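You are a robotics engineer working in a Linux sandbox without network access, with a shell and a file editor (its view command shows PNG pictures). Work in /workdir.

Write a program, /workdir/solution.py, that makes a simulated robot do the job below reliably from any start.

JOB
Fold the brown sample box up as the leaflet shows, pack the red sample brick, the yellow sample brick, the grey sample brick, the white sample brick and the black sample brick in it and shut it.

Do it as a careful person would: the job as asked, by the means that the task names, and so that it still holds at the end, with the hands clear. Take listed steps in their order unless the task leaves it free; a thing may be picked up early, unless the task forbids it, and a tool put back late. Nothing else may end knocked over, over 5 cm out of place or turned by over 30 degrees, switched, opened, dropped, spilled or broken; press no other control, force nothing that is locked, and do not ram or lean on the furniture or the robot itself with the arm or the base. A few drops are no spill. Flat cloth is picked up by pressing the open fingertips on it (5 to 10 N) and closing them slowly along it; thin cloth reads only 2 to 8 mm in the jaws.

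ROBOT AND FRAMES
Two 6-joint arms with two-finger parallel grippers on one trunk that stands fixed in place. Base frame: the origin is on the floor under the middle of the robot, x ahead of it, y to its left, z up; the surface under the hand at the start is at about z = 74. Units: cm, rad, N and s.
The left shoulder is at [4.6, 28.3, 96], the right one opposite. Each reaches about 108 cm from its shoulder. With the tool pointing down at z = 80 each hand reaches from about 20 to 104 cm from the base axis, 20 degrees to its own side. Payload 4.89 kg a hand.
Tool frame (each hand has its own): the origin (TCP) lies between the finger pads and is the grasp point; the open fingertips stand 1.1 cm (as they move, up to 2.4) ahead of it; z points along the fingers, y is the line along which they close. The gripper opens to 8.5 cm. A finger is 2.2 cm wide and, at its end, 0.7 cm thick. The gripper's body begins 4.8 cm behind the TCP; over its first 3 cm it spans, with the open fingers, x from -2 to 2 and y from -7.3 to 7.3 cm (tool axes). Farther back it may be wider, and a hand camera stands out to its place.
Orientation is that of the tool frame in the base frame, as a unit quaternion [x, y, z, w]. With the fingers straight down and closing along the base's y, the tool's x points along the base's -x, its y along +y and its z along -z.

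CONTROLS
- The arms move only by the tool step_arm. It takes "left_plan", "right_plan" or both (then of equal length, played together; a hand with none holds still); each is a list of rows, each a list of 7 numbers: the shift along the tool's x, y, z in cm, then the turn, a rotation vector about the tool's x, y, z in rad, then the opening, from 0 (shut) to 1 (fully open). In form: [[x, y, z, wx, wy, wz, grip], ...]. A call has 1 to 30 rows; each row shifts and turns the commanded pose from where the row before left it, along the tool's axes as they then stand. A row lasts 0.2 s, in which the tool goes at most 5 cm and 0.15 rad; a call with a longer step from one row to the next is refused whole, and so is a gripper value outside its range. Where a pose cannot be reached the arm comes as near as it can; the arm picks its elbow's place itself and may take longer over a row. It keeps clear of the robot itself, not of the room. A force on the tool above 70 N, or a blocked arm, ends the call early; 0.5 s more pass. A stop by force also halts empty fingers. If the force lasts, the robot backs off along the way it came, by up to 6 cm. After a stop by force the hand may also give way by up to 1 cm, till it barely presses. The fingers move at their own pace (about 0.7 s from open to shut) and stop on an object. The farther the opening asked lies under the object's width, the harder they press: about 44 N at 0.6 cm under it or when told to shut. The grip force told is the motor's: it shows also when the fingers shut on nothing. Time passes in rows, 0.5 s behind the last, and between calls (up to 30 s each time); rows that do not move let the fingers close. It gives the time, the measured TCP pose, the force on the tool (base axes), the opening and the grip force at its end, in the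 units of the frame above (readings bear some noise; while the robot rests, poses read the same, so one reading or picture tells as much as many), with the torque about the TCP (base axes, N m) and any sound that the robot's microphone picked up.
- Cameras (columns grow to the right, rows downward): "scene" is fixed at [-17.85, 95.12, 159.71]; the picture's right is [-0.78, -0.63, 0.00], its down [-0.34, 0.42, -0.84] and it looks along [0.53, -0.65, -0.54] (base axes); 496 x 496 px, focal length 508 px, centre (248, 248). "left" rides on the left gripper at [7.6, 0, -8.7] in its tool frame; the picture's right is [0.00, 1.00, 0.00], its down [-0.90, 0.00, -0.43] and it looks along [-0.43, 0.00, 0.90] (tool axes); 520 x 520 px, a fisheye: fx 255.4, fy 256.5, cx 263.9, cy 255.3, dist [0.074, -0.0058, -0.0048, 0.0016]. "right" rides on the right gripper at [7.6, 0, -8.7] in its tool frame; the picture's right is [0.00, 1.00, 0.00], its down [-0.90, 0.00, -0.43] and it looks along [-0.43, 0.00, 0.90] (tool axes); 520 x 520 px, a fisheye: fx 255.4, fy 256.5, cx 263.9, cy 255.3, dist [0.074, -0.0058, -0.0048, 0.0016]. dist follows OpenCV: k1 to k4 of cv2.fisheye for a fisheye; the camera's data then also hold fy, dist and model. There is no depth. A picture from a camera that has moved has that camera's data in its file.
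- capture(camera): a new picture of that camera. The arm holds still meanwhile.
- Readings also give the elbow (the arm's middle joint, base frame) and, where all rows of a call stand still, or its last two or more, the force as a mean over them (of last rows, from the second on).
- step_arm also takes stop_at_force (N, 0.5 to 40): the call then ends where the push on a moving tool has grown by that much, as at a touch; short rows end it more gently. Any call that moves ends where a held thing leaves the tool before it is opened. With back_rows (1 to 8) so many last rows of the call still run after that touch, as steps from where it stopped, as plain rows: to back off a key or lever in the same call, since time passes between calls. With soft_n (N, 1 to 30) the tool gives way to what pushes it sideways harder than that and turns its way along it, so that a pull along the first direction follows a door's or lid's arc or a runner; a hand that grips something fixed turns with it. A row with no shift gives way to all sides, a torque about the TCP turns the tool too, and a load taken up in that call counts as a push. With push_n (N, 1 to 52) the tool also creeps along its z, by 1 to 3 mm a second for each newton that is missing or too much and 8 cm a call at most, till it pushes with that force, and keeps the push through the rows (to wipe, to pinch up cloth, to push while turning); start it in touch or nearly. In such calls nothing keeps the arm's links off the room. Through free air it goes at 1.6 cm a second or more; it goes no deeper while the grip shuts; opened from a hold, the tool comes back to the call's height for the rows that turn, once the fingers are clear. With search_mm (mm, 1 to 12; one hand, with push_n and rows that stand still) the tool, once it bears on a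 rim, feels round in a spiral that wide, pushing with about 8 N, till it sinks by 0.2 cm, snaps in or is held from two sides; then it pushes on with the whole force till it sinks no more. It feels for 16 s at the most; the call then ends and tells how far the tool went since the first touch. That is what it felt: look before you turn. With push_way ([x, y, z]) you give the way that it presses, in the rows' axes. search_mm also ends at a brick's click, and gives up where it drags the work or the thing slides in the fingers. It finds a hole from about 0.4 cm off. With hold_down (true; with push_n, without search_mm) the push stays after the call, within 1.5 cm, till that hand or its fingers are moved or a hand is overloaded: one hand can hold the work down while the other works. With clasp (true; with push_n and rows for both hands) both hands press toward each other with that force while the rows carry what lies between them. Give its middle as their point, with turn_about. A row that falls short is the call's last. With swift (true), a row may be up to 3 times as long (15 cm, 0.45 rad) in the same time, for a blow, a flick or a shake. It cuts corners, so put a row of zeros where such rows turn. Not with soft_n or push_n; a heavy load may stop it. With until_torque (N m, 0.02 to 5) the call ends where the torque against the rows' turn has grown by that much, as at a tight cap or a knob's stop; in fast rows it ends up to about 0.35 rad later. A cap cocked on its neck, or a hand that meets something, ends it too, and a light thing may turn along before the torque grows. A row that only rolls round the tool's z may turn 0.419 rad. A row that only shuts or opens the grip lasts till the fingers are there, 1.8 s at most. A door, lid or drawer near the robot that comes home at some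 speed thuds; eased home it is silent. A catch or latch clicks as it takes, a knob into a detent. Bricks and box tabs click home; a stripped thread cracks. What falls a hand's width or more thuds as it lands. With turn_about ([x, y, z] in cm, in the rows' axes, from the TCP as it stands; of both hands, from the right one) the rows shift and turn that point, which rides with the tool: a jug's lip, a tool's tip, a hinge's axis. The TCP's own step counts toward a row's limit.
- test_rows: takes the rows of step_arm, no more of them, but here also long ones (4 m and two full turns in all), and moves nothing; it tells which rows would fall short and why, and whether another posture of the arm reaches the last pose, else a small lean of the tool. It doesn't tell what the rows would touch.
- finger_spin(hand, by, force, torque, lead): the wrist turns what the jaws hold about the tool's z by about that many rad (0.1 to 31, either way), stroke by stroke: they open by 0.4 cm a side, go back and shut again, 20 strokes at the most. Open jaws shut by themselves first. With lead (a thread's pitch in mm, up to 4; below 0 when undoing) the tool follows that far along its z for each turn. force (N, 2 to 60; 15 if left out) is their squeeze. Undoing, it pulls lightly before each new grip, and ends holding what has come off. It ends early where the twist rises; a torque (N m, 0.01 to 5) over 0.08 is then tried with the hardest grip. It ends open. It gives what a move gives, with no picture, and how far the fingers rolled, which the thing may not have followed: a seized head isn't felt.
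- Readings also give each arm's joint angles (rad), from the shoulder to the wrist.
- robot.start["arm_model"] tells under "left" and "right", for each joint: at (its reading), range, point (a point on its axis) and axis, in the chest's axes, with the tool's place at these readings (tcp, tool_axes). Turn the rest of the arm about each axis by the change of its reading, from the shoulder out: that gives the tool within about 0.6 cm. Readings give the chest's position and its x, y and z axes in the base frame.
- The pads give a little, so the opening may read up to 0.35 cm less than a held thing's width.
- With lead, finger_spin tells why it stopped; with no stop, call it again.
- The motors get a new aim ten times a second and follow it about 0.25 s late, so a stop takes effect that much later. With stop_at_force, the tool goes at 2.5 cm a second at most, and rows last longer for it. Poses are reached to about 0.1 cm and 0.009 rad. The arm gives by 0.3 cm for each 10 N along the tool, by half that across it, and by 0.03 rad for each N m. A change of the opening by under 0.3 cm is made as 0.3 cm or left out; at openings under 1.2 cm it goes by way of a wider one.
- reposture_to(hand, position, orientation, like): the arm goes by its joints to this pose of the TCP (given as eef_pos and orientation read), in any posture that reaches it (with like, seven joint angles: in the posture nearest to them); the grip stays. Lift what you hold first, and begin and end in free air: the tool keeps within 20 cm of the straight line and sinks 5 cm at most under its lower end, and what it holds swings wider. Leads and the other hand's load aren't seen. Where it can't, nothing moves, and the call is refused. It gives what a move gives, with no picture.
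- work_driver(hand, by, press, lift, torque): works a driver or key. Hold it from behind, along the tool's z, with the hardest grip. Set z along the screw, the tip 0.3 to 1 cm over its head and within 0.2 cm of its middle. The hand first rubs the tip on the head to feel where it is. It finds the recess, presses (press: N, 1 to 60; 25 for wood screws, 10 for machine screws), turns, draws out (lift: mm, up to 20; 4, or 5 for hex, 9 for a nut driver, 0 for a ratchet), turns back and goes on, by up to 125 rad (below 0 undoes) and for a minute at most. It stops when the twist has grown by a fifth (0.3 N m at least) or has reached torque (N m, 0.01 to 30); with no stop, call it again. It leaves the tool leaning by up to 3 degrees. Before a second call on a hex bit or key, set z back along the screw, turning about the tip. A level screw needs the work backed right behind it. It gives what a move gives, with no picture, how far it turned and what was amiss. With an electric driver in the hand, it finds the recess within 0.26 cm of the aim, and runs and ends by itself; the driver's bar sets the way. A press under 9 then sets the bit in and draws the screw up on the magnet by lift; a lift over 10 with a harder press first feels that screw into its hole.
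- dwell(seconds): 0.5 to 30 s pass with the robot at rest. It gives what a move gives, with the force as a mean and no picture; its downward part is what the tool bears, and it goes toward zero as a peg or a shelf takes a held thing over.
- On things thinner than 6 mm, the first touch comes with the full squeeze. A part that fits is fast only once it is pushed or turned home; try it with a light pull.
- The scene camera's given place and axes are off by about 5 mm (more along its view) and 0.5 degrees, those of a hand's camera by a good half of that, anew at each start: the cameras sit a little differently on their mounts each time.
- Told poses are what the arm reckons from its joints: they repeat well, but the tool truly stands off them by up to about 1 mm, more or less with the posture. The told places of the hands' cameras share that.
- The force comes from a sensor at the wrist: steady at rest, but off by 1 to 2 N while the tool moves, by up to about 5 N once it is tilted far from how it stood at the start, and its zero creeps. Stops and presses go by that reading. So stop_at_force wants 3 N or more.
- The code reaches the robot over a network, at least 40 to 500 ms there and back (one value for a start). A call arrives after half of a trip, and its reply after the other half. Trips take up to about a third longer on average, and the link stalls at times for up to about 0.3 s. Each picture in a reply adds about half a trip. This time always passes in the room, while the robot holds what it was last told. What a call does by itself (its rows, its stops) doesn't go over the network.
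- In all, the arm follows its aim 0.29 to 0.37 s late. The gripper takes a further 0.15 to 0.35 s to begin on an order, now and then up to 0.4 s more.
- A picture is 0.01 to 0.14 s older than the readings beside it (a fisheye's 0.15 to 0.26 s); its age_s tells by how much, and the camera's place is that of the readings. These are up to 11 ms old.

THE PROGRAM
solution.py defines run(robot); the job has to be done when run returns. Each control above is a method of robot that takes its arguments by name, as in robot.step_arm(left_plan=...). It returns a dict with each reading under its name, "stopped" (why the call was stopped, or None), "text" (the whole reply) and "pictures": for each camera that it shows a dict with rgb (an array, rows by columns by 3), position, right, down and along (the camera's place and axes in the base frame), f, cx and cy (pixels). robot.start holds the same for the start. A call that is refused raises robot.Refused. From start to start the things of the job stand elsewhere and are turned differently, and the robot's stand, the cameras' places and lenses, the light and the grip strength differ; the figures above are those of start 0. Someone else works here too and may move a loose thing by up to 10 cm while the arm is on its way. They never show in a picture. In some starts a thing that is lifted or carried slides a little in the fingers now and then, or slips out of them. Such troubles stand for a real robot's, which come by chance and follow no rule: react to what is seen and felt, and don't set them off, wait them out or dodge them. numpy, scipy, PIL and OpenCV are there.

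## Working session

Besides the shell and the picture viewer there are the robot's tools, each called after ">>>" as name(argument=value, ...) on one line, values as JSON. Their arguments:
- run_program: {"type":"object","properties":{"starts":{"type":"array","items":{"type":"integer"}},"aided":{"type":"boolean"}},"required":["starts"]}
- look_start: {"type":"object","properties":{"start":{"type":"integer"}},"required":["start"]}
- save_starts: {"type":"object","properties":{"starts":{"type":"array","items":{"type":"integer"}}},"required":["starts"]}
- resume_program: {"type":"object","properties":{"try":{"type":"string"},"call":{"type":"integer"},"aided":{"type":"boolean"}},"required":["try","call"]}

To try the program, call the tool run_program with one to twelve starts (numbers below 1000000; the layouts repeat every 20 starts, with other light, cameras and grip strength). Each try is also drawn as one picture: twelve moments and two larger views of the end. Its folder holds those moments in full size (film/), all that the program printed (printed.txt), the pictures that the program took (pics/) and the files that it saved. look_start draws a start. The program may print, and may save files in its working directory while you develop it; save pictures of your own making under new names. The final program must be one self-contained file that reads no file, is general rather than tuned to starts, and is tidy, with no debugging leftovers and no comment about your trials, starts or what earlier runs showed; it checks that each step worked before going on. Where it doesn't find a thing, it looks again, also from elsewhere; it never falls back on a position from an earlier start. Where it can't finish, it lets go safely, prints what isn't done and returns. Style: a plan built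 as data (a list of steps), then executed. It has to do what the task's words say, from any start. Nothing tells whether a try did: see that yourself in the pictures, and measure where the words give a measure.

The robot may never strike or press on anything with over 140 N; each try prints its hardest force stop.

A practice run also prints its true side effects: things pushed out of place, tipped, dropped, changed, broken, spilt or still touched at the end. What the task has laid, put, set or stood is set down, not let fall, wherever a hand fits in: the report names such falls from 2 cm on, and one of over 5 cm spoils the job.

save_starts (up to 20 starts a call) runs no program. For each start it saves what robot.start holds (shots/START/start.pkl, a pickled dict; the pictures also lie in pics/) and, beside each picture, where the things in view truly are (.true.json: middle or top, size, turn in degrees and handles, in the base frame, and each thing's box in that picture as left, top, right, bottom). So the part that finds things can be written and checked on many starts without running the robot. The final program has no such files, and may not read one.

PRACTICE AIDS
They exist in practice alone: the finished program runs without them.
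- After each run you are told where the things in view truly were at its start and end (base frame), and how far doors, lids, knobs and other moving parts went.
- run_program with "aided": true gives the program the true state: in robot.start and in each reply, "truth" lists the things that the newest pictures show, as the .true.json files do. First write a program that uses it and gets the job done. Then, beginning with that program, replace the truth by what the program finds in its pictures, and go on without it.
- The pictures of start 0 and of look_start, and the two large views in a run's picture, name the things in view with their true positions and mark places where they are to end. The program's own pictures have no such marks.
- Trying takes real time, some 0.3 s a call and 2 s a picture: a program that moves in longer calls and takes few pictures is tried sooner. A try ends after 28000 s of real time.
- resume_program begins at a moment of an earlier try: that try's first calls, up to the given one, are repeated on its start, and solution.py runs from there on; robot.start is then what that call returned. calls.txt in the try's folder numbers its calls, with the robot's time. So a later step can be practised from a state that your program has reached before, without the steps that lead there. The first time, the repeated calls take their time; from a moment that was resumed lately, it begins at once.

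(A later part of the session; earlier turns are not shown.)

>>> run_program(starts=[27,32,23,31,37,24,34,21,22,35], aided=true)

```text
start 27: the program ran to its end; ended at 1262 s after 656 calls; force stops 0; side effects: none; picture: runs/048_start27/film.png
truly, at the start (base frame, cm): brown sample box middle [35.8, -13.2, 74.1], turned -102.0 degrees; red sample brick middle [45.2, -43.1, 74.9], turned 66.0 degrees; brown sample box inside top [35.9, -13.2, 74.3], turned -102.0 degrees; yellow sample brick middle [38.5, -31.0, 74.9], turned 162.0 degrees; grey sample brick middle [54.1, -38.5, 74.9], turned 127.0 degrees; white sample brick middle [35.7, 12.5, 74.9], turned -122.0 degrees; black sample brick middle [45.3, 11.8, 74.9], turned -71.0 degrees; brown sample box left lid wing middle [57.0, -6.5, 74.1], turned to 0.0 degrees (shut 90.0, open 0.0); brown sample box left back ear middle [47.8, -3.5, 74.1], turned to 0.0 degrees (shut 90.0, open 0.0); brown sample box left side middle [38.3, -1.4, 74.1], turned to 0.0 degrees (shut 90.0, open 0.0); leaflet middle [67.9, 26.4, 87.3], turned -98.0 degrees; brown sample box lid middle [54.4, -17.2, 74.1], turned to -0.0 degrees (shut 90.0, open 0.0); brown sample box back wall middle [45.3, -15.2, 74.1], turned to -0.0 degrees (shut 90.0, open 0.0); brown sample box lid flap middle [63.0, -19.0, 74.1], turned to 0.0 degrees (shut 90.0, open 0.0); brown sample box right lid wing middle [52.3, -28.0, 74.1], turned to 0.0 degrees (shut 90.0, open 0.0); brown sample box left front ear middle [28.6, 0.7, 74.1], turned to -0.0 degrees (shut 90.0, open 0.0)
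truly, at the end (base frame, cm): brown sample box middle [48.2, -11.9, 74.1], turned -147.0 degrees; red sample brick middle [48.4, -12.3, 75.2], turned -57.0 degrees; brown sample box inside top [48.3, -12.0, 74.3], turned -147.0 degrees; yellow sample brick middle [45.8, -14.2, 75.2], turned -57.0 degrees; grey sample brick middle [43.1, -16.0, 75.2], turned -58.0 degrees; white sample brick middle [51.5, -10.6, 75.2], turned 123.0 degrees; black sample brick middle [54.0, -8.9, 75.2], turned -57.0 degrees; brown sample box right back ear middle [46.2, -21.7, 76.5], turned to 89.4 degrees (shut 90.0, open 0.0); leaflet middle [67.9, 26.4, 87.3], turned -98.0 degrees; brown sample box right lid wing middle [40.7, -17.3, 77.0], turned to 87.6 degrees (shut 90.0, open 0.0); brown sample box right side middle [40.1, -17.2, 76.5], turned to 89.2 degrees (shut 90.0, open 0.0); brown sample box back wall middle [52.3, -18.2, 76.5], turned to 87.8 degrees (shut 90.0, open 0.0); brown sample box lid middle [48.6, -12.5, 78.8], turned to 92.6 degrees (shut 90.0, open 0.0); brown sample box left back ear middle [58.0, -14.0, 76.5], turned to 89.5 degrees (shut 90.0, open 0.0)
truly, parts that move: brown sample box left lid wing turns from 90 (shut) to 0 (open) degrees: 0 at the start, -0.3 to 152.2 on the way, 88.8 at the end; brown sample box left back ear turns from 90 (shut) to 0 (open) degrees: 0 at the start, -20.1 to 161.6 on the way, 89.5 at the end; brown sample box left side turns from 90 (shut) to 0 (open) degrees: 0 at the start, 0 to 143.4 on the way, 89.9 at the end; brown sample box lid turns from 90 (shut) to 0 (open) degrees: -0 at the start, -2.9 to 92.6 on the way, 92.6 at the end; brown sample box back wall turns from 90 (shut) to 0 (open) degrees: -0 at the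 start, -1.3 to 90.7 on the way, 87.8 at the end; brown sample box lid flap turns from 90 (shut) to 0 (open) degrees: 0 at the start, 0 to 113.4 on the way, 87.1 at the end; brown sample box right lid wing turns from 90 (shut) to 0 (open) degrees: 0 at the start, -0.7 to 147.3 on the way, 87.6 at the end; brown sample box left front ear turns from 90 (shut) to 0 (open) degrees: -0 at the start, -20.1 to 162.9 on the way, 89.6 at the end
Could not pack the black brick: the black brick slipped out.
Could not shut the lid: the lid stands open by 84 degrees.
The box is folded, packed and shut.
656 calls, 1262 s, real 2433 s; Bw=88 Fw=89 Iw=90 LBe=90 LFe=90 Lw=89 Ls=90 Lid=93 Fl=87 RBe=89 RFe=90 Rw=88 Rs=89 Wt=89

start 32: the program ran to its end; ended at 1001 s after 544 calls; force stops 0; side effects: none; picture: runs/048_start32/film.png
truly, at the start (base frame, cm): brown sample box middle [42.9, 0.2, 74.1], turned -124.0 degrees; red sample brick middle [52.0, -29.0, 74.9], turned -162.0 degrees; brown sample box inside top [43.1, 0.1, 74.3], turned -124.0 degrees; yellow sample brick middle [31.2, -19.2, 74.9], turned 66.0 degrees; grey sample brick middle [62.2, -32.8, 74.9], turned 155.0 degrees; white sample brick middle [39.4, 27.1, 74.9], turned -169.0 degrees; black sample brick middle [59.7, 29.3, 74.9], turned -108.0 degrees; brown sample box left side middle [49.7, 10.1, 74.1], turned to 0.0 degrees (shut 90.0, open 0.0); leaflet middle [77.3, 39.2, 87.3], turned -89.0 degrees; brown sample box left back ear middle [57.7, 4.6, 74.1], turned to 0.0 degrees (shut 90.0, open 0.0); brown sample box lid flap middle [65.9, -15.6, 74.1], turned to 0.0 degrees (shut 90.0, open 0.0); brown sample box left front ear middle [41.5, 15.7, 74.1], turned to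 -0.0 degrees (shut 90.0, open 0.0); brown sample box right lid wing middle [52.6, -19.8, 74.1], turned to 0.0 degrees (shut 90.0, open 0.0); brown sample box left lid wing middle [65.1, -1.7, 74.1], turned to 0.0 degrees (shut 90.0, open 0.0); brown sample box lid middle [58.6, -10.6, 74.1], turned to 0.0 degrees (shut 90.0, open 0.0); brown sample box back wall middle [51.0, -5.4, 74.1], turned to -0.0 degrees (shut 90.0, open 0.0)
truly, at the end (base frame, cm): brown sample box middle [47.6, -11.1, 74.1], turned -149.0 degrees; red sample brick middle [47.8, -11.5, 75.2], turned 121.0 degrees; brown sample box inside top [47.7, -11.3, 74.3], turned -149.0 degrees; yellow sample brick middle [45.1, -13.0, 75.2], turned -58.0 degrees; grey sample brick middle [42.6, -14.6, 75.2], turned -58.0 degrees; white sample brick middle [50.7, -9.6, 75.2], turned 121.0 degrees; black sample brick middle [53.4, -8.0, 75.2], turned 121.0 degrees; brown sample box right back ear middle [45.3, -20.8, 76.5], turned to 89.4 degrees (shut 90.0, open 0.0); brown sample box right lid wing middle [40.0, -16.3, 77.0], turned to 88.4 degrees (shut 90.0, open 0.0); brown sample box back wall middle [51.6, -17.5, 76.5], turned to 87.4 degrees (shut 90.0, open 0.0); brown sample box right side middle [39.4, -16.2, 76.5], turned to 89.3 degrees (shut 90.0, open 0.0); brown sample box lid middle [48.0, -11.7, 78.8], turned to 93.2 degrees (shut 90.0, open 0.0); leaflet middle [77.3, 39.2, 87.3], turned -89.0 degrees; brown sample box left back ear middle [57.3, -13.5, 76.5], turned to 89.5 degrees (shut 90.0, open 0.0)
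truly, parts that move: brown sample box left side turns from 90 (shut) to 0 (open) degrees: 0 at the start, 0 to 141.8 on the way, 90 at the end; brown sample box left back ear turns from 90 (shut) to 0 (open) degrees: 0 at the start, -15.9 to 159.8 on the way, 89.5 at the end; brown sample box lid flap turns from 90 (shut) to 0 (open) degrees: 0 at the start, 0 to 113.5 on the way, 86.4 at the end; brown sample box left front ear turns from 90 (shut) to 0 (open) degrees: -0 at the start, -15.9 to 159.7 on the way, 89.6 at the end; brown sample box right lid wing turns from 90 (shut) to 0 (open) degrees: 0 at the start, -0.8 to 149.6 on the way, 88.4 at the end; brown sample box left lid wing turns from 90 (shut) to 0 (open) degrees: 0 at the start, 0 to 155.6 on the way, 92 at the end; brown sample box lid turns from 90 (shut) to 0 (open) degrees: 0 at the start, -3.5 to 93.2 on the way, 93.2 at the end; brown sample box back wall turns from 90 (shut) to 0 (open) degrees: -0 at the start, -1.3 to 90.7 on the way, 87.4 at the end
The box is folded, packed and shut.
544 calls, 1001 s, real 2032 s; Bw=87 Fw=89 Iw=91 LBe=90 LFe=90 Lw=92 Ls=90 Lid=93 Fl=86 RBe=89 RFe=90 Rw=88 Rs=89 Wt=88

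start 23: the program ran to its end; ended at 1117 s after 587 calls; force stops 0; side effects: none; picture: runs/048_start23/film.png
truly, at the start (base frame, cm): brown sample box middle [48.6, -4.0, 74.1], turned -88.0 degrees; red sample brick middle [54.6, -27.9, 74.9], turned 36.0 degrees; brown sample box inside top [48.8, -4.0, 74.3], turned -88.0 degrees; yellow sample brick middle [44.6, -26.2, 74.9], turned 2.0 degrees; grey sample brick middle [63.9, -20.9, 74.9], turned -35.0 degrees; white sample brick middle [55.2, 24.6, 74.9], turned 44.0 degrees; black sample brick middle [46.6, 21.9, 74.9], turned -162.0 degrees; leaflet middle [76.5, 35.3, 87.3], turned -101.0 degrees; brown sample box left back ear middle [57.9, 8.3, 74.1], turned to 0.0 degrees (shut 90.0, open 0.0); brown sample box left side middle [48.2, 8.0, 74.1], turned to 0.0 degrees (shut 90.0, open 0.0); brown sample box left lid wing middle [67.6, 7.6, 74.1], turned to 0.0 degrees (shut 90.0, open 0.0); brown sample box right lid wing middle [68.3, -14.3, 74.1], turned to 0.0 degrees (shut 90.0, open 0.0); brown sample box right back ear middle [58.7, -15.7, 74.1], turned to 0.0 degrees (shut 90.0, open 0.0); brown sample box left front ear middle [38.2, 7.6, 74.1], turned to -0.0 degrees (shut 90.0, open 0.0); brown sample box right side middle [49.0, -16.0, 74.1], turned to 0.0 degrees (shut 90.0, open 0.0); brown sample box back wall middle [58.4, -3.7, 74.1], turned to -0.0 degrees (shut 90.0, open 0.0)
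truly, at the end (base frame, cm): brown sample box middle [47.3, -11.4, 74.1], turned -148.0 degrees; red sample brick middle [47.6, -11.8, 75.2], turned -58.0 degrees; brown sample box inside top [47.3, -11.6, 74.3], turned -148.0 degrees; yellow sample brick middle [45.0, -13.6, 75.2], turned -58.0 degrees; grey sample brick middle [42.2, -15.3, 75.2], turned 122.0 degrees; white sample brick middle [50.3, -10.2, 75.2], turned -58.0 degrees; black sample brick middle [53.0, -8.4, 75.2], turned 122.0 degrees; brown sample box right back ear middle [45.0, -21.2, 76.5], turned to 89.4 degrees (shut 90.0, open 0.0); brown sample box right lid wing middle [39.7, -16.7, 77.0], turned to 90.3 degrees (shut 90.0, open 0.0); brown sample box back wall middle [51.2, -17.8, 76.5], turned to 87.3 degrees (shut 90.0, open 0.0); brown sample box right side middle [39.0, -16.5, 76.5], turned to 89.3 degrees (shut 90.0, open 0.0); brown sample box lid middle [47.6, -12.1, 78.8], turned to 93.2 degrees (shut 90.0, open 0.0); leaflet middle [76.5, 35.3, 87.3], turned -101.0 degrees; brown sample box left back ear middle [57.0, -13.8, 76.5], turned to 89.4 degrees (shut 90.0, open 0.0)
truly, parts that move: brown sample box left back ear turns from 90 (shut) to 0 (open) degrees: 0 at the start, -22.1 to 158 on the way, 89.4 at the end; brown sample box left side turns from 90 (shut) to 0 (open) degrees: 0 at the start, 0 to 144.1 on the way, 89.7 at the end; brown sample box left lid wing turns from 90 (shut) to 0 (open) degrees: 0 at the start, 0 to 151.9 on the way, 89.8 at the end; brown sample box right lid wing turns from 90 (shut) to 0 (open) degrees: 0 at the start, -1.1 to 152.4 on the way, 90.3 at the end; brown sample box right back ear turns from 90 (shut) to 0 (open) degrees: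 0 at the start, -14.8 to 161.3 on the way, 89.4 at the end; brown sample box left front ear turns from 90 (shut) to 0 (open) degrees: -0 at the start, -22.1 to 160.4 on the way, 89.6 at the end; brown sample box right side turns from 90 (shut) to 0 (open) degrees: 0 at the start, 0 to 141.6 on the way, 89.3 at the end; brown sample box back wall turns from 90 (shut) to 0 (open) degrees: -0 at the start, -1.3 to 90.7 on the way, 87.3 at the end
The box is folded, packed and shut.
587 calls, 1117 s, real 2131 s; Bw=87 Fw=89 Iw=90 LBe=89 LFe=90 Lw=90 Ls=90 Lid=93 Fl=86 RBe=89 RFe=90 Rw=90 Rs=89 Wt=90

start 31: the program ran to its end; ended at 1096 s after 608 calls; force stops 0; side effects: none; picture: runs/048_start31/film.png
truly, at the start (base frame, cm): brown sample box middle [43.6, -4.2, 74.1], turned -73.0 degrees; red sample brick middle [28.2, -21.7, 74.9], turned -144.0 degrees; brown sample box inside top [43.8, -4.2, 74.3], turned -73.0 degrees; yellow sample brick middle [42.8, -35.0, 74.9], turned -3.0 degrees; grey sample brick middle [58.3, -26.0, 74.9], turned -110.0 degrees; white sample brick middle [32.6, 26.2, 74.9], turned 37.0 degrees; black sample brick middle [43.6, 16.7, 74.9], turned -6.0 degrees; leaflet middle [77.0, 33.4, 87.3], turned -82.0 degrees; brown sample box left lid wing middle [58.8, 12.0, 74.1], turned to 0.0 degrees (shut 90.0, open 0.0); brown sample box lid flap middle [70.2, 4.0, 74.1], turned to 0.0 degrees (shut 90.0, open 0.0); brown sample box left back ear middle [49.3, 10.1, 74.1], turned to 0.0 degrees (shut 90.0, open 0.0); brown sample box lid middle [61.8, 1.4, 74.1], turned to 0.0 degrees (shut 90.0, open 0.0); brown sample box back wall middle [52.9, -1.3, 74.1], turned to -0.0 degrees (shut 90.0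, open 0.0); brown sample box left side middle [40.1, 7.2, 74.1], turned to 0.0 degrees (shut 90.0, open 0.0); brown sample box right lid wing middle [65.3, -9.0, 74.1], turned to 0.0 degrees (shut 90.0, open 0.0); brown sample box right back ear middle [56.4, -12.8, 74.1], turned to 0.0 degrees (shut 90.0, open 0.0)
truly, at the end (base frame, cm): brown sample box middle [47.6, -11.2, 74.1], turned -148.0 degrees; red sample brick middle [47.8, -11.5, 75.2], turned 121.0 degrees; brown sample box inside top [47.7, -11.3, 74.3], turned -148.0 degrees; yellow sample brick middle [45.2, -13.1, 75.2], turned 121.0 degrees; grey sample brick middle [42.4, -14.9, 75.2], turned 121.0 degrees; white sample brick middle [50.6, -9.8, 75.2], turned -59.0 degrees; black sample brick middle [53.6, -7.9, 75.2], turned 122.0 degrees; brown sample box right back ear middle [45.3, -20.9, 76.5], turned to 89.4 degrees (shut 90.0, open 0.0); brown sample box right lid wing middle [39.9, -16.4, 77.1], turned to 87.6 degrees (shut 90.0, open 0.0); brown sample box back wall middle [51.6, -17.6, 76.5], turned to 87.3 degrees (shut 90.0, open 0.0); brown sample box right side middle [39.4, -16.2, 76.5], turned to 89.2 degrees (shut 90.0, open 0.0); brown sample box lid middle [48.0, -11.8, 78.8], turned to 92.7 degrees (shut 90.0, open 0.0); leaflet middle [77.2, 33.4, 87.3], turned -81.0 degrees; brown sample box left back ear middle [57.3, -13.6, 76.5], turned to 89.4 degrees (shut 90.0, open 0.0)
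truly, parts that move: brown sample box left lid wing turns from 90 (shut) to 0 (open) degrees: 0 at the start, 0 to 154.9 on the way, 89.9 at the end; brown sample box lid flap turns from 90 (shut) to 0 (open) degrees: 0 at the start, 0 to 112.8 on the way, 86.8 at the end; brown sample box left back ear turns from 90 (shut) to 0 (open) degrees: 0 at the start, -11.2 to 159.2 on the way, 89.4 at the end; brown sample box lid turns from 90 (shut) to 0 (open) degrees: 0 at the start, -4.2 to 92.7 on the way, 92.7 at the end; brown sample box back wall turns from 90 (shut) to 0 (open) degrees: -0 at the start, -1.3 to 90.6 on the way, 87.3 at the end; brown sample box left side turns from 90 (shut) to 0 (open) degrees: 0 at the start, 0 to 139.9 on the way, 89.9 at the end; brown sample box right lid wing turns from 90 (shut) to 0 (open) degrees: 0 at the start, -0.9 to 166.4 on the way, 87.6 at the end; brown sample box right back ear turns from 90 (shut) to 0 (open) degrees: 0 at the start, -18.5 to 158.1 on the way, 89.4 at the end
Could not pack the grey brick: the fingers missed the grey brick.
The box is folded, packed and shut.
608 calls, 1096 s, real 2083 s; Bw=87 Fw=89 Iw=92 LBe=89 LFe=90 Lw=90 Ls=90 Lid=93 Fl=87 RBe=89 RFe=90 Rw=88 Rs=89 Wt=87

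start 37: the program ran to its end; ended at 1168 s after 611 calls; force stops 0; side effects: none; picture: runs/048_start37/film.png
truly, at the start (base frame, cm): brown sample box middle [69.1, -3.0, 74.1], turned 68.0 degrees; red sample brick middle [37.8, -11.6, 74.9], turned 67.0 degrees; brown sample box inside top [69.0, -3.0, 74.3], turned 68.0 degrees; yellow sample brick middle [44.5, -26.3, 74.9], turned 30.0 degrees; grey sample brick middle [65.5, -27.1, 74.9], turned 125.0 degrees; white sample brick middle [47.2, 35.6, 74.9], turned -109.0 degrees; black sample brick middle [60.0, 27.2, 74.9], turned 52.0 degrees; leaflet middle [87.3, 35.6, 87.3], turned -98.0 degrees; brown sample box left front ear middle [73.8, -17.9, 74.1], turned to -0.0 degrees (shut 90.0, open 0.0); brown sample box left side middle [64.6, -14.1, 74.1], turned to 0.0 degrees (shut 90.0, open 0.0); brown sample box left back ear middle [55.6, -10.4, 74.1], turned to 0.0 degrees (shut 90.0, open 0.0); brown sample box right lid wing middle [55.4, 14.5, 74.1], turned to 0.0 degrees (shut 90.0, open 0.0); brown sample box right back ear middle [64.7, 11.8, 74.1], turned to 0.0 degrees (shut 90.0, open 0.0); brown sample box right side middle [73.7, 8.1, 74.1], turned to 0.0 degrees (shut 90.0, open 0.0); brown sample box front wall middle [78.2, -6.7, 74.1], turned to -0.0 degrees (shut 90.0, open 0.0); brown sample box wall top middle [80.7, -7.8, 74.1], turned to -0.0 degrees (shut 90.0, open 0.0)
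truly, at the end (base frame, cm): brown sample box middle [47.5, -11.2, 74.1], turned -148.0 degrees; red sample brick middle [47.7, -11.7, 75.2], turned -58.0 degrees; brown sample box inside top [47.6, -11.4, 74.3], turned -148.0 degrees; yellow sample brick middle [45.1, -13.4, 75.2], turned -58.0 degrees; grey sample brick middle [42.3, -15.3, 75.2], turned -57.0 degrees; white sample brick middle [50.3, -9.9, 75.2], turned 122.0 degrees; black sample brick middle [52.9, -8.3, 75.2], turned -57.0 degrees; brown sample box right back ear middle [45.4, -21.0, 76.5], turned to 89.4 degrees (shut 90.0, open 0.0); brown sample box right lid wing middle [39.9, -16.6, 77.0], turned to 87.6 degrees (shut 90.0, open 0.0); brown sample box back wall middle [51.5, -17.6, 76.5], turned to 87.3 degrees (shut 90.0, open 0.0); brown sample box right side middle [39.3, -16.4, 76.5], turned to 89.2 degrees (shut 90.0, open 0.0); brown sample box lid middle [47.9, -11.8, 78.8], turned to 93.0 degrees (shut 90.0, open 0.0); brown sample box left back ear middle [57.2, -13.5, 76.5], turned to 89.4 degrees (shut 90.0, open 0.0)
truly, parts that move: brown sample box left front ear turns from 90 (shut) to 0 (open) degrees: -0 at the start, -14.6 to 161.2 on the way, 89.6 at the end; brown sample box left side turns from 90 (shut) to 0 (open) degrees: 0 at the start, 0 to 141.5 on the way, 89.9 at the end; brown sample box left back ear turns from 90 (shut) to 0 (open) degrees: 0 at the start, -14.5 to 159.1 on the way, 89.4 at the end; brown sample box right lid wing turns from 90 (shut) to 0 (open) degrees: 0 at the start, -0.5 to 147 on the way, 87.6 at the end; brown sample box right back ear turns from 90 (shut) to 0 (open) degrees: 0 at the start, -13.6 to 154.4 on the way, 89.4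 at the end; brown sample box right side turns from 90 (shut) to 0 (open) degrees: 0 at the start, 0 to 141 on the way, 89.2 at the end; brown sample box front wall turns from 90 (shut) to 0 (open) degrees: -0 at the start, -0 to 90.8 on the way, 89.4 at the end; brown sample box wall top turns from 90 (shut) to 0 (open) degrees: -0 at the start, -0 to 98.2 on the way, 90.2 at the end
Could not fold one side wall up: the fingers missed the yellow brick.
The box is folded, packed and shut.
611 calls, 1168 s, real 2296 s; Bw=87 Fw=89 Iw=89 LBe=89 LFe=90 Lw=89 Ls=90 Lid=93 Fl=87 RBe=89 RFe=90 Rw=88 Rs=89 Wt=90

start 24: the program ran to its end; ended at 1209 s after 595 calls; force stops 0; side effects: none; picture: runs/048_start24/film.png
truly, at the start (base frame, cm): brown sample box middle [57.4, 7.9, 74.1], turned -74.0 degrees; red sample brick middle [46.7, -15.2, 74.9], turned 107.0 degrees; brown sample box inside top [57.5, 7.9, 74.3], turned -74.0 degrees; yellow sample brick middle [31.9, -5.7, 74.9], turned -97.0 degrees; grey sample brick middle [27.4, -20.4, 74.9], turned 142.0 degrees; white sample brick middle [41.7, 27.0, 74.9], turned 38.0 degrees; black sample brick middle [28.8, 25.5, 74.9], turned 157.0 degrees; leaflet middle [76.9, 49.9, 87.3], turned -90.0 degrees; brown sample box right front ear middle [51.1, -6.4, 74.1], turned to -0.0 degrees (shut 90.0, open 0.0); brown sample box right side middle [60.7, -3.6, 74.1], turned to 0.0 degrees (shut 90.0, open 0.0); brown sample box left lid wing middle [72.8, 23.9, 74.1], turned to 0.0 degrees (shut 90.0, open 0.0); brown sample box left back ear middle [63.3, 22.1, 74.1], turned to 0.0 degrees (shut 90.0, open 0.0); brown sample box wall top middle [45.4, 4.4, 74.1], turned to -0.0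 degrees (shut 90.0, open 0.0); brown sample box front wall middle [48.0, 5.2, 74.1], turned to -0.0 degrees (shut 90.0, open 0.0); brown sample box inner wall middle [42.9, 3.7, 74.1], turned to 0.0 degrees (shut 90.0, open 0.0); brown sample box right back ear middle [70.0, -0.9, 74.1], turned to 0.0 degrees (shut 90.0, open 0.0)
truly, at the end (base frame, cm): brown sample box middle [47.5, -11.4, 74.1], turned -149.0 degrees; red sample brick middle [47.9, -11.7, 75.2], turned -58.0 degrees; brown sample box inside top [47.6, -11.5, 74.3], turned -149.0 degrees; yellow sample brick middle [45.3, -13.2, 75.2], turned 121.0 degrees; grey sample brick middle [42.4, -15.0, 75.2], turned -58.0 degrees; white sample brick middle [50.5, -10.2, 75.2], turned -58.0 degrees; black sample brick middle [53.4, -8.3, 75.2], turned -58.0 degrees; brown sample box right back ear middle [45.2, -21.1, 76.5], turned to 89.4 degrees (shut 90.0, open 0.0); brown sample box right lid wing middle [39.9, -16.6, 77.0], turned to 89.9 degrees (shut 90.0, open 0.0); brown sample box back wall middle [51.4, -17.8, 76.5], turned to 87.3 degrees (shut 90.0, open 0.0); brown sample box right side middle [39.2, -16.4, 76.5], turned to 89.2 degrees (shut 90.0, open 0.0); brown sample box lid middle [47.9, -12.0, 78.8], turned to 93.0 degrees (shut 90.0, open 0.0); leaflet middle [76.9, 49.9, 87.3], turned -90.0 degrees; brown sample box left back ear middle [57.2, -13.8, 76.5], turned to 89.4 degrees (shut 90.0, open 0.0)
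truly, parts that move: brown sample box right front ear turns from 90 (shut) to 0 (open) degrees: -0 at the start, -17.1 to 160.9 on the way, 89.6 at the end; brown sample box right side turns from 90 (shut) to 0 (open) degrees: 0 at the start, 0 to 142.2 on the way, 89.2 at the end; brown sample box left lid wing turns from 90 (shut) to 0 (open) degrees: 0 at the start, -0.1 to 152.9 on the way, 90.2 at the end; brown sample box left back ear turns from 90 (shut) to 0 (open) degrees: 0 at the start, -14.3 to 159.3 on the way, 89.4 at the end; brown sample box wall top turns from 90 (shut) to 0 (open) degrees: -0 at the start, -0 to 98.2 on the way, 87 at the end; brown sample box front wall turns from 90 (shut) to 0 (open) degrees: -0 at the start, -0 to 90.5 on the way, 89.4 at the end; brown sample box inner wall turns from 90 (shut) to 0 (open) degrees: 0 at the start, 0 to 109.5 on the way, 92.2 at the end; brown sample box right back ear turns from 90 (shut) to 0 (open) degrees: 0 at the start, -17.1 to 159.7 on the way, 89.4 at the end
Could not pack the black brick: the fingers missed the black brick.
The box is folded, packed and shut.
595 calls, 1209 s, real 2379 s; Bw=87 Fw=89 Iw=92 LBe=89 LFe=90 Lw=90 Ls=90 Lid=93 Fl=87 RBe=89 RFe=90 Rw=90 Rs=89 Wt=87

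start 34: the program ran to its end; ended at 1319 s after 642 calls; force stops 0; side effects: none; picture: runs/048_start34/film.png
truly, at the start (base frame, cm): brown sample box middle [61.2, -20.3, 74.1], turned 12.0 degrees; red sample brick middle [47.8, -38.0, 74.9], turned 155.0 degrees; brown sample box inside top [61.2, -20.1, 74.3], turned 12.0 degrees; yellow sample brick middle [67.9, -45.9, 74.9], turned 12.0 degrees; grey sample brick middle [42.3, -25.3, 74.9], turned 2.0 degrees; white sample brick middle [60.5, 24.8, 74.9], turned 48.0 degrees; black sample brick middle [49.7, 19.4, 74.9], turned -36.0 degrees; brown sample box lid flap middle [55.5, 6.9, 74.1], turned to 0.0 degrees (shut 90.0, open 0.0); brown sample box right lid wing middle [68.0, 0.8, 74.1], turned to 0.0 degrees (shut 90.0, open 0.0); brown sample box lid middle [57.3, -1.7, 74.1], turned to 0.0 degrees (shut 90.0, open 0.0); brown sample box left front ear middle [51.5, -32.5, 74.1], turned to -0.0 degrees (shut 90.0, open 0.0); brown sample box left side middle [49.5, -22.8, 74.1], turned to 0.0 degrees (shut 90.0, open 0.0); leaflet middle [83.9, 18.6, 87.3], turned -77.0 degrees; brown sample box right back ear middle [71.0, -8.3, 74.1], turned to 0.0 degrees (shut 90.0, open 0.0); brown sample box back wall middle [59.2, -10.7, 74.1], turned to -0.0 degrees (shut 90.0, open 0.0); brown sample box wall top middle [63.8, -32.5, 74.1], turned to -0.0 degrees (shut 90.0, open 0.0)
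truly, at the end (base frame, cm): brown sample box middle [50.4, -11.1, 74.1], turned -148.0 degrees; red sample brick middle [50.5, -11.5, 75.2], turned -58.0 degrees; brown sample box inside top [50.5, -11.2, 74.3], turned -148.0 degrees; yellow sample brick middle [48.0, -13.2, 75.2], turned -58.0 degrees; grey sample brick middle [45.3, -14.8, 75.2], turned -57.0 degrees; white sample brick middle [53.0, -9.9, 75.2], turned -58.0 degrees; black sample brick middle [55.7, -8.0, 75.2], turned 122.0 degrees; brown sample box right back ear middle [48.3, -20.8, 76.5], turned to 89.4 degrees (shut 90.0, open 0.0); brown sample box right lid wing middle [42.9, -16.3, 77.0], turned to 89.2 degrees (shut 90.0, open 0.0); brown sample box right side middle [42.2, -16.2, 76.5], turned to 89.3 degrees (shut 90.0, open 0.0); brown sample box back wall middle [54.4, -17.5, 76.5], turned to 87.3 degrees (shut 90.0, open 0.0); brown sample box lid middle [50.8, -11.7, 78.8], turned to 93.1 degrees (shut 90.0, open 0.0)
truly, parts that move: brown sample box lid flap turns from 90 (shut) to 0 (open) degrees: 0 at the start, 0 to 113.2 on the way, 86.5 at the end; brown sample box right lid wing turns from 90 (shut) to 0 (open) degrees: 0 at the start, 0 to 154.6 on the way, 89.2 at the end; brown sample box lid turns from 90 (shut) to 0 (open) degrees: 0 at the start, -4 to 93.1 on the way, 93.1 at the end; brown sample box left front ear turns from 90 (shut) to 0 (open) degrees: -0 at the start, -9.3 to 158.9 on the way, 89.6 at the end; brown sample box left side turns from 90 (shut) to 0 (open) degrees: 0 at the start, 0 to 139 on the way, 90.3 at the end; brown sample box right back ear turns from 90 (shut) to 0 (open) degrees: 0 at the start, -9.6 to 161.6 on the way, 89.4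 at the end; brown sample box back wall turns from 90 (shut) to 0 (open) degrees: -0 at the start, -1.2 to 90.7 on the way, 87.3 at the end; brown sample box wall top turns from 90 (shut) to 0 (open) degrees: -0 at the start, -0 to 97.7 on the way, 85.8 at the end
Could not fold one side wall up: the fingers landed on something at the yellow brick.
Could not fold the right wing in: the right wing stands at 83 degrees.
The box is folded, packed and shut.
642 calls, 1318 s, real 2490 s; Bw=87 Fw=89 Iw=93 LBe=89 LFe=90 Lw=88 Ls=90 Lid=93 Fl=86 RBe=89 RFe=90 Rw=89 Rs=89 Wt=86

start 21: the program ran to its end; ended at 1098 s after 605 calls; force stops 0; side effects: none; picture: runs/048_start21/film.png
truly, at the start (base frame, cm): brown sample box middle [50.2, 0.3, 74.1], turned 74.0 degrees; red sample brick middle [47.2, -30.4, 74.9], turned 172.0 degrees; brown sample box inside top [50.1, 0.4, 74.3], turned 74.0 degrees; yellow sample brick middle [75.4, -20.9, 74.9], turned -157.0 degrees; grey sample brick middle [67.0, -29.1, 74.9], turned -136.0 degrees; white sample brick middle [53.5, 31.6, 74.9], turned 75.0 degrees; black sample brick middle [63.3, 19.9, 74.9], turned 108.0 degrees; leaflet middle [82.0, 45.8, 87.3], turned -99.0 degrees; brown sample box right side middle [53.6, 11.9, 74.1], turned to -0.0 degrees (shut 90.0, open 0.0); brown sample box right front ear middle [63.2, 9.1, 74.1], turned to -0.0 degrees (shut 90.0, open 0.0); brown sample box left front ear middle [56.5, -14.0, 74.1], turned to -0.0 degrees (shut 90.0, open 0.0); brown sample box right back ear middle [44.3, 14.5, 74.1], turned to 0.0 degrees (shut 90.0, open 0.0); brown sample box left side middle [46.9, -11.2, 74.1], turned to 0.0 degrees (shut 90.0, open 0.0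); brown sample box inner wall middle [64.8, -3.9, 74.1], turned to 0.0 degrees (shut 90.0, open 0.0); brown sample box wall top middle [62.2, -3.1, 74.1], turned to 0.0 degrees (shut 90.0, open 0.0); brown sample box front wall middle [59.6, -2.4, 74.1], turned to -0.0 degrees (shut 90.0, open 0.0)
truly, at the end (base frame, cm): brown sample box middle [47.6, -11.3, 74.1], turned -147.0 degrees; red sample brick middle [47.7, -11.5, 75.2], turned -57.0 degrees; brown sample box inside top [47.7, -11.4, 74.3], turned -147.0 degrees; yellow sample brick middle [45.3, -13.3, 75.2], turned 123.0 degrees; grey sample brick middle [42.5, -15.2, 75.2], turned 123.0 degrees; white sample brick middle [50.3, -9.9, 75.2], turned -57.0 degrees; black sample brick middle [52.9, -8.0, 75.2], turned -58.0 degrees; brown sample box right back ear middle [45.5, -21.0, 76.5], turned to 89.5 degrees (shut 90.0, open 0.0); brown sample box right lid wing middle [40.1, -16.6, 77.0], turned to 89.8 degrees (shut 90.0, open 0.0); brown sample box back wall middle [51.6, -17.6, 76.5], turned to 87.3 degrees (shut 90.0, open 0.0); brown sample box right side middle [39.4, -16.5, 76.5], turned to 89.2 degrees (shut 90.0, open 0.0); brown sample box lid middle [48.0, -11.9, 78.8], turned to 93.0 degrees (shut 90.0, open 0.0); brown sample box left back ear middle [57.3, -13.4, 76.5], turned to 89.4 degrees (shut 90.0, open 0.0)
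truly, parts that move: brown sample box right side turns from 90 (shut) to 0 (open) degrees: -0 at the start, -0 to 142.9 on the way, 89.2 at the end; brown sample box right front ear turns from 90 (shut) to 0 (open) degrees: -0 at the start, -19 to 160.4 on the way, 89.6 at the end; brown sample box left front ear turns from 90 (shut) to 0 (open) degrees: -0 at the start, -17.5 to 161 on the way, 89.6 at the end; brown sample box right back ear turns from 90 (shut) to 0 (open) degrees: 0 at the start, -18.9 to 161.4 on the way, 89.5 at the end; brown sample box left side turns from 90 (shut) to 0 (open) degrees: 0 at the start, 0 to 142.4 on the way, 89.9 at the end; brown sample box inner wall turns from 90 (shut) to 0 (open) degrees: 0 at the start, 0 to 108.5 on the way, 91.6 at the end; brown sample box wall top turns from 90 (shut) to 0 (open) degrees: 0 at the start, 0 to 98.1 on the way, 87.5 at the end; brown sample box front wall turns from 90 (shut) to 0 (open) degrees: -0 at the start, -0.1 to 90.8 on the way, 89.4 at the end
The box is folded, packed and shut.
605 calls, 1098 s, real 2207 s; Bw=87 Fw=89 Iw=92 LBe=89 LFe=90 Lw=88 Ls=90 Lid=93 Fl=87 RBe=90 RFe=90 Rw=90 Rs=89 Wt=88

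start 22: the program ran to its end; ended at 1108 s after 611 calls; force stops 0; side effects: none; picture: runs/048_start22/film.png
truly, at the start (base frame, cm): brown sample box middle [66.0, 6.9, 74.1], turned -77.0 degrees; red sample brick middle [51.7, -20.6, 74.9], turned -107.0 degrees; brown sample box inside top [66.1, 7.0, 74.3], turned -77.0 degrees; yellow sample brick middle [73.6, -19.6, 74.9], turned -148.0 degrees; grey sample brick middle [57.0, -31.8, 74.9], turned -71.0 degrees; white sample brick middle [52.5, 30.2, 74.9], turned -173.0 degrees; black sample brick middle [79.4, 30.0, 74.9], turned -108.0 degrees; brown sample box right front ear middle [59.0, -7.0, 74.1], turned to -0.0 degrees (shut 90.0, open 0.0); brown sample box left side middle [63.2, 18.6, 74.1], turned to 0.0 degrees (shut 90.0, open 0.0); brown sample box left front ear middle [53.5, 16.3, 74.1], turned to -0.0 degrees (shut 90.0, open 0.0); brown sample box right side middle [68.7, -4.8, 74.1], turned to 0.0 degrees (shut 90.0, open 0.0); brown sample box left back ear middle [72.7, 20.8, 74.1], turned to 0.0 degrees (shut 90.0, open 0.0); brown sample box inner wall middle [51.3, 3.5, 74.1], turned to 0.0 degrees (shut 90.0, open 0.0); brown sample box wall top middle [53.8, 4.1, 74.1], turned to -0.0 degrees (shut 90.0, open 0.0); brown sample box front wall middle [56.5, 4.7, 74.1], turned to -0.0 degrees (shut 90.0, open 0.0); brown sample box back wall middle [75.5, 9.2, 74.1], turned to -0.0 degrees (shut 90.0, open 0.0)
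truly, at the end (base frame, cm): brown sample box middle [53.9, -11.6, 74.1], turned -147.0 degrees; red sample brick middle [54.2, -11.8, 75.2], turned 123.0 degrees; brown sample box inside top [54.0, -11.7, 74.3], turned -147.0 degrees; yellow sample brick middle [51.6, -13.6, 75.2], turned 122.0 degrees; grey sample brick middle [48.8, -15.2, 75.2], turned 123.0 degrees; white sample brick middle [56.7, -10.1, 75.2], turned 123.0 degrees; black sample brick middle [59.7, -8.4, 75.2], turned 123.0 degrees; brown sample box right back ear middle [51.8, -21.3, 76.5], turned to 89.4 degrees (shut 90.0, open 0.0); brown sample box right lid wing middle [46.3, -16.9, 77.0], turned to 87.7 degrees (shut 90.0, open 0.0); brown sample box right side middle [45.7, -16.8, 76.5], turned to 89.2 degrees (shut 90.0, open 0.0); brown sample box back wall middle [57.9, -17.9, 76.5], turned to 87.3 degrees (shut 90.0, open 0.0); brown sample box lid middle [54.3, -12.2, 78.8], turned to 92.8 degrees (shut 90.0, open 0.0)
truly, parts that move: brown sample box right front ear turns from 90 (shut) to 0 (open) degrees: -0 at the start, -14.8 to 161.3 on the way, 89.6 at the end; brown sample box left side turns from 90 (shut) to 0 (open) degrees: 0 at the start, 0 to 141.1 on the way, 90.2 at the end; brown sample box left front ear turns from 90 (shut) to 0 (open) degrees: -0 at the start, -13.8 to 161.1 on the way, 89.6 at the end; brown sample box right side turns from 90 (shut) to 0 (open) degrees: 0 at the start, 0 to 141.6 on the way, 89.2 at the end; brown sample box left back ear turns from 90 (shut) to 0 (open) degrees: 0 at the start, -13.8 to 160 on the way, 89.4 at the end; brown sample box inner wall turns from 90 (shut) to 0 (open) degrees: 0 at the start, 0 to 104.1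 on the way, 90.4 at the end; brown sample box wall top turns from 90 (shut) to 0 (open) degrees: -0 at the start, -0 to 98.1 on the way, 88.8 at the end; brown sample box front wall turns from 90 (shut) to 0 (open) degrees: -0 at the start, -0.1 to 90.5 on the way, 89.4 at the end
Could not fold one side wall up: the fingers landed on something at the yellow brick.
Could not shut the lid: the lid stands open by 5 degrees.
The box is folded, packed and shut.
611 calls, 1108 s, real 2210 s; Bw=87 Fw=89 Iw=90 LBe=89 LFe=90 Lw=90 Ls=90 Lid=93 Fl=87 RBe=89 RFe=90 Rw=88 Rs=89 Wt=89

start 35: the program ran to its end; ended at 1193 s after 625 calls; force stops 0; side effects: none; picture: runs/048_start35/film.png
truly, at the start (base frame, cm): brown sample box middle [67.8, -4.3, 74.1], turned 80.0 degrees; red sample brick middle [46.7, -20.6, 74.9], turned 131.0 degrees; brown sample box inside top [67.6, -4.3, 74.3], turned 80.0 degrees; yellow sample brick middle [62.5, -23.9, 74.9], turned -2.0 degrees; grey sample brick middle [84.2, -25.5, 74.9], turned -8.0 degrees; white sample brick middle [55.7, 20.5, 74.9], turned 140.0 degrees; black sample brick middle [71.6, 24.1, 74.9], turned 152.0 degrees; brown sample box right lid wing middle [50.7, 9.9, 74.1], turned to 0.0 degrees (shut 90.0, open 0.0); brown sample box right back ear middle [60.4, 9.2, 74.1], turned to 0.0 degrees (shut 90.0, open 0.0); brown sample box left back ear middle [56.0, -14.4, 74.1], turned to 0.0 degrees (shut 90.0, open 0.0); brown sample box left side middle [65.6, -16.2, 74.1], turned to 0.0 degrees (shut 90.0, open 0.0); brown sample box lid middle [49.0, -0.9, 74.1], turned to 0.0 degrees (shut 90.0, open 0.0); brown sample box back wall middle [58.1, -2.6, 74.1], turned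 to -0.0 degrees (shut 90.0, open 0.0); brown sample box right side middle [69.9, 7.5, 74.1], turned to 0.0 degrees (shut 90.0, open 0.0); brown sample box left lid wing middle [46.8, -11.7, 74.1], turned to 0.0 degrees (shut 90.0, open 0.0); brown sample box lid flap middle [40.4, 0.7, 74.1], turned to 0.0 degrees (shut 90.0, open 0.0)
truly, at the end (base frame, cm): brown sample box middle [50.9, -11.4, 74.1], turned -147.0 degrees; red sample brick middle [51.3, -11.6, 75.2], turned -57.0 degrees; brown sample box inside top [51.0, -11.5, 74.3], turned -147.0 degrees; yellow sample brick middle [48.5, -13.2, 75.2], turned 121.0 degrees; grey sample brick middle [45.7, -15.1, 75.2], turned 122.0 degrees; white sample brick middle [53.9, -9.9, 75.2], turned -57.0 degrees; black sample brick middle [56.4, -8.3, 75.2], turned -57.0 degrees; brown sample box right back ear middle [48.8, -21.2, 76.5], turned to 89.5 degrees (shut 90.0, open 0.0); brown sample box right lid wing middle [43.3, -16.7, 77.0], turned to 87.6 degrees (shut 90.0, open 0.0); brown sample box right side middle [42.7, -16.6, 76.5], turned to 89.2 degrees (shut 90.0, open 0.0); brown sample box back wall middle [54.9, -17.7, 76.5], turned to 88.5 degrees (shut 90.0, open 0.0); brown sample box lid middle [51.2, -11.9, 78.8], turned to 91.9 degrees (shut 90.0, open 0.0)
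truly, parts that move: brown sample box right lid wing turns from 90 (shut) to 0 (open) degrees: 0 at the start, -0.8 to 148.5 on the way, 87.6 at the end; brown sample box right back ear turns from 90 (shut) to 0 (open) degrees: 0 at the start, -12.8 to 157.3 on the way, 89.5 at the end; brown sample box left back ear turns from 90 (shut) to 0 (open) degrees: 0 at the start, -13.3 to 157.5 on the way, 89.5 at the end; brown sample box left side turns from 90 (shut) to 0 (open) degrees: 0 at the start, 0 to 140.9 on the way, 89.8 at the end; brown sample box lid turns from 90 (shut) to 0 (open) degrees: 0 at the start, -3.7 to 91.9 on the way, 91.9 at the end; brown sample box back wall turns from 90 (shut) to 0 (open) degrees: -0 at the start, -1.2 to 90.6 on the way, 88.5 at the end; brown sample box right side turns from 90 (shut) to 0 (open) degrees: 0 at the start, 0 to 140.6 on the way, 89.2 at the end; brown sample box left lid wing turns from 90 (shut) to 0 (open) degrees: 0 at the start, 0 to 151.9 on the way, 89.6 at the end
The box is folded, packed and shut.
625 calls, 1193 s, real 2227 s; Bw=88 Fw=89 Iw=94 LBe=90 LFe=90 Lw=90 Ls=90 Lid=92 Fl=88 RBe=90 RFe=90 Rw=88 Rs=89 Wt=85
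```

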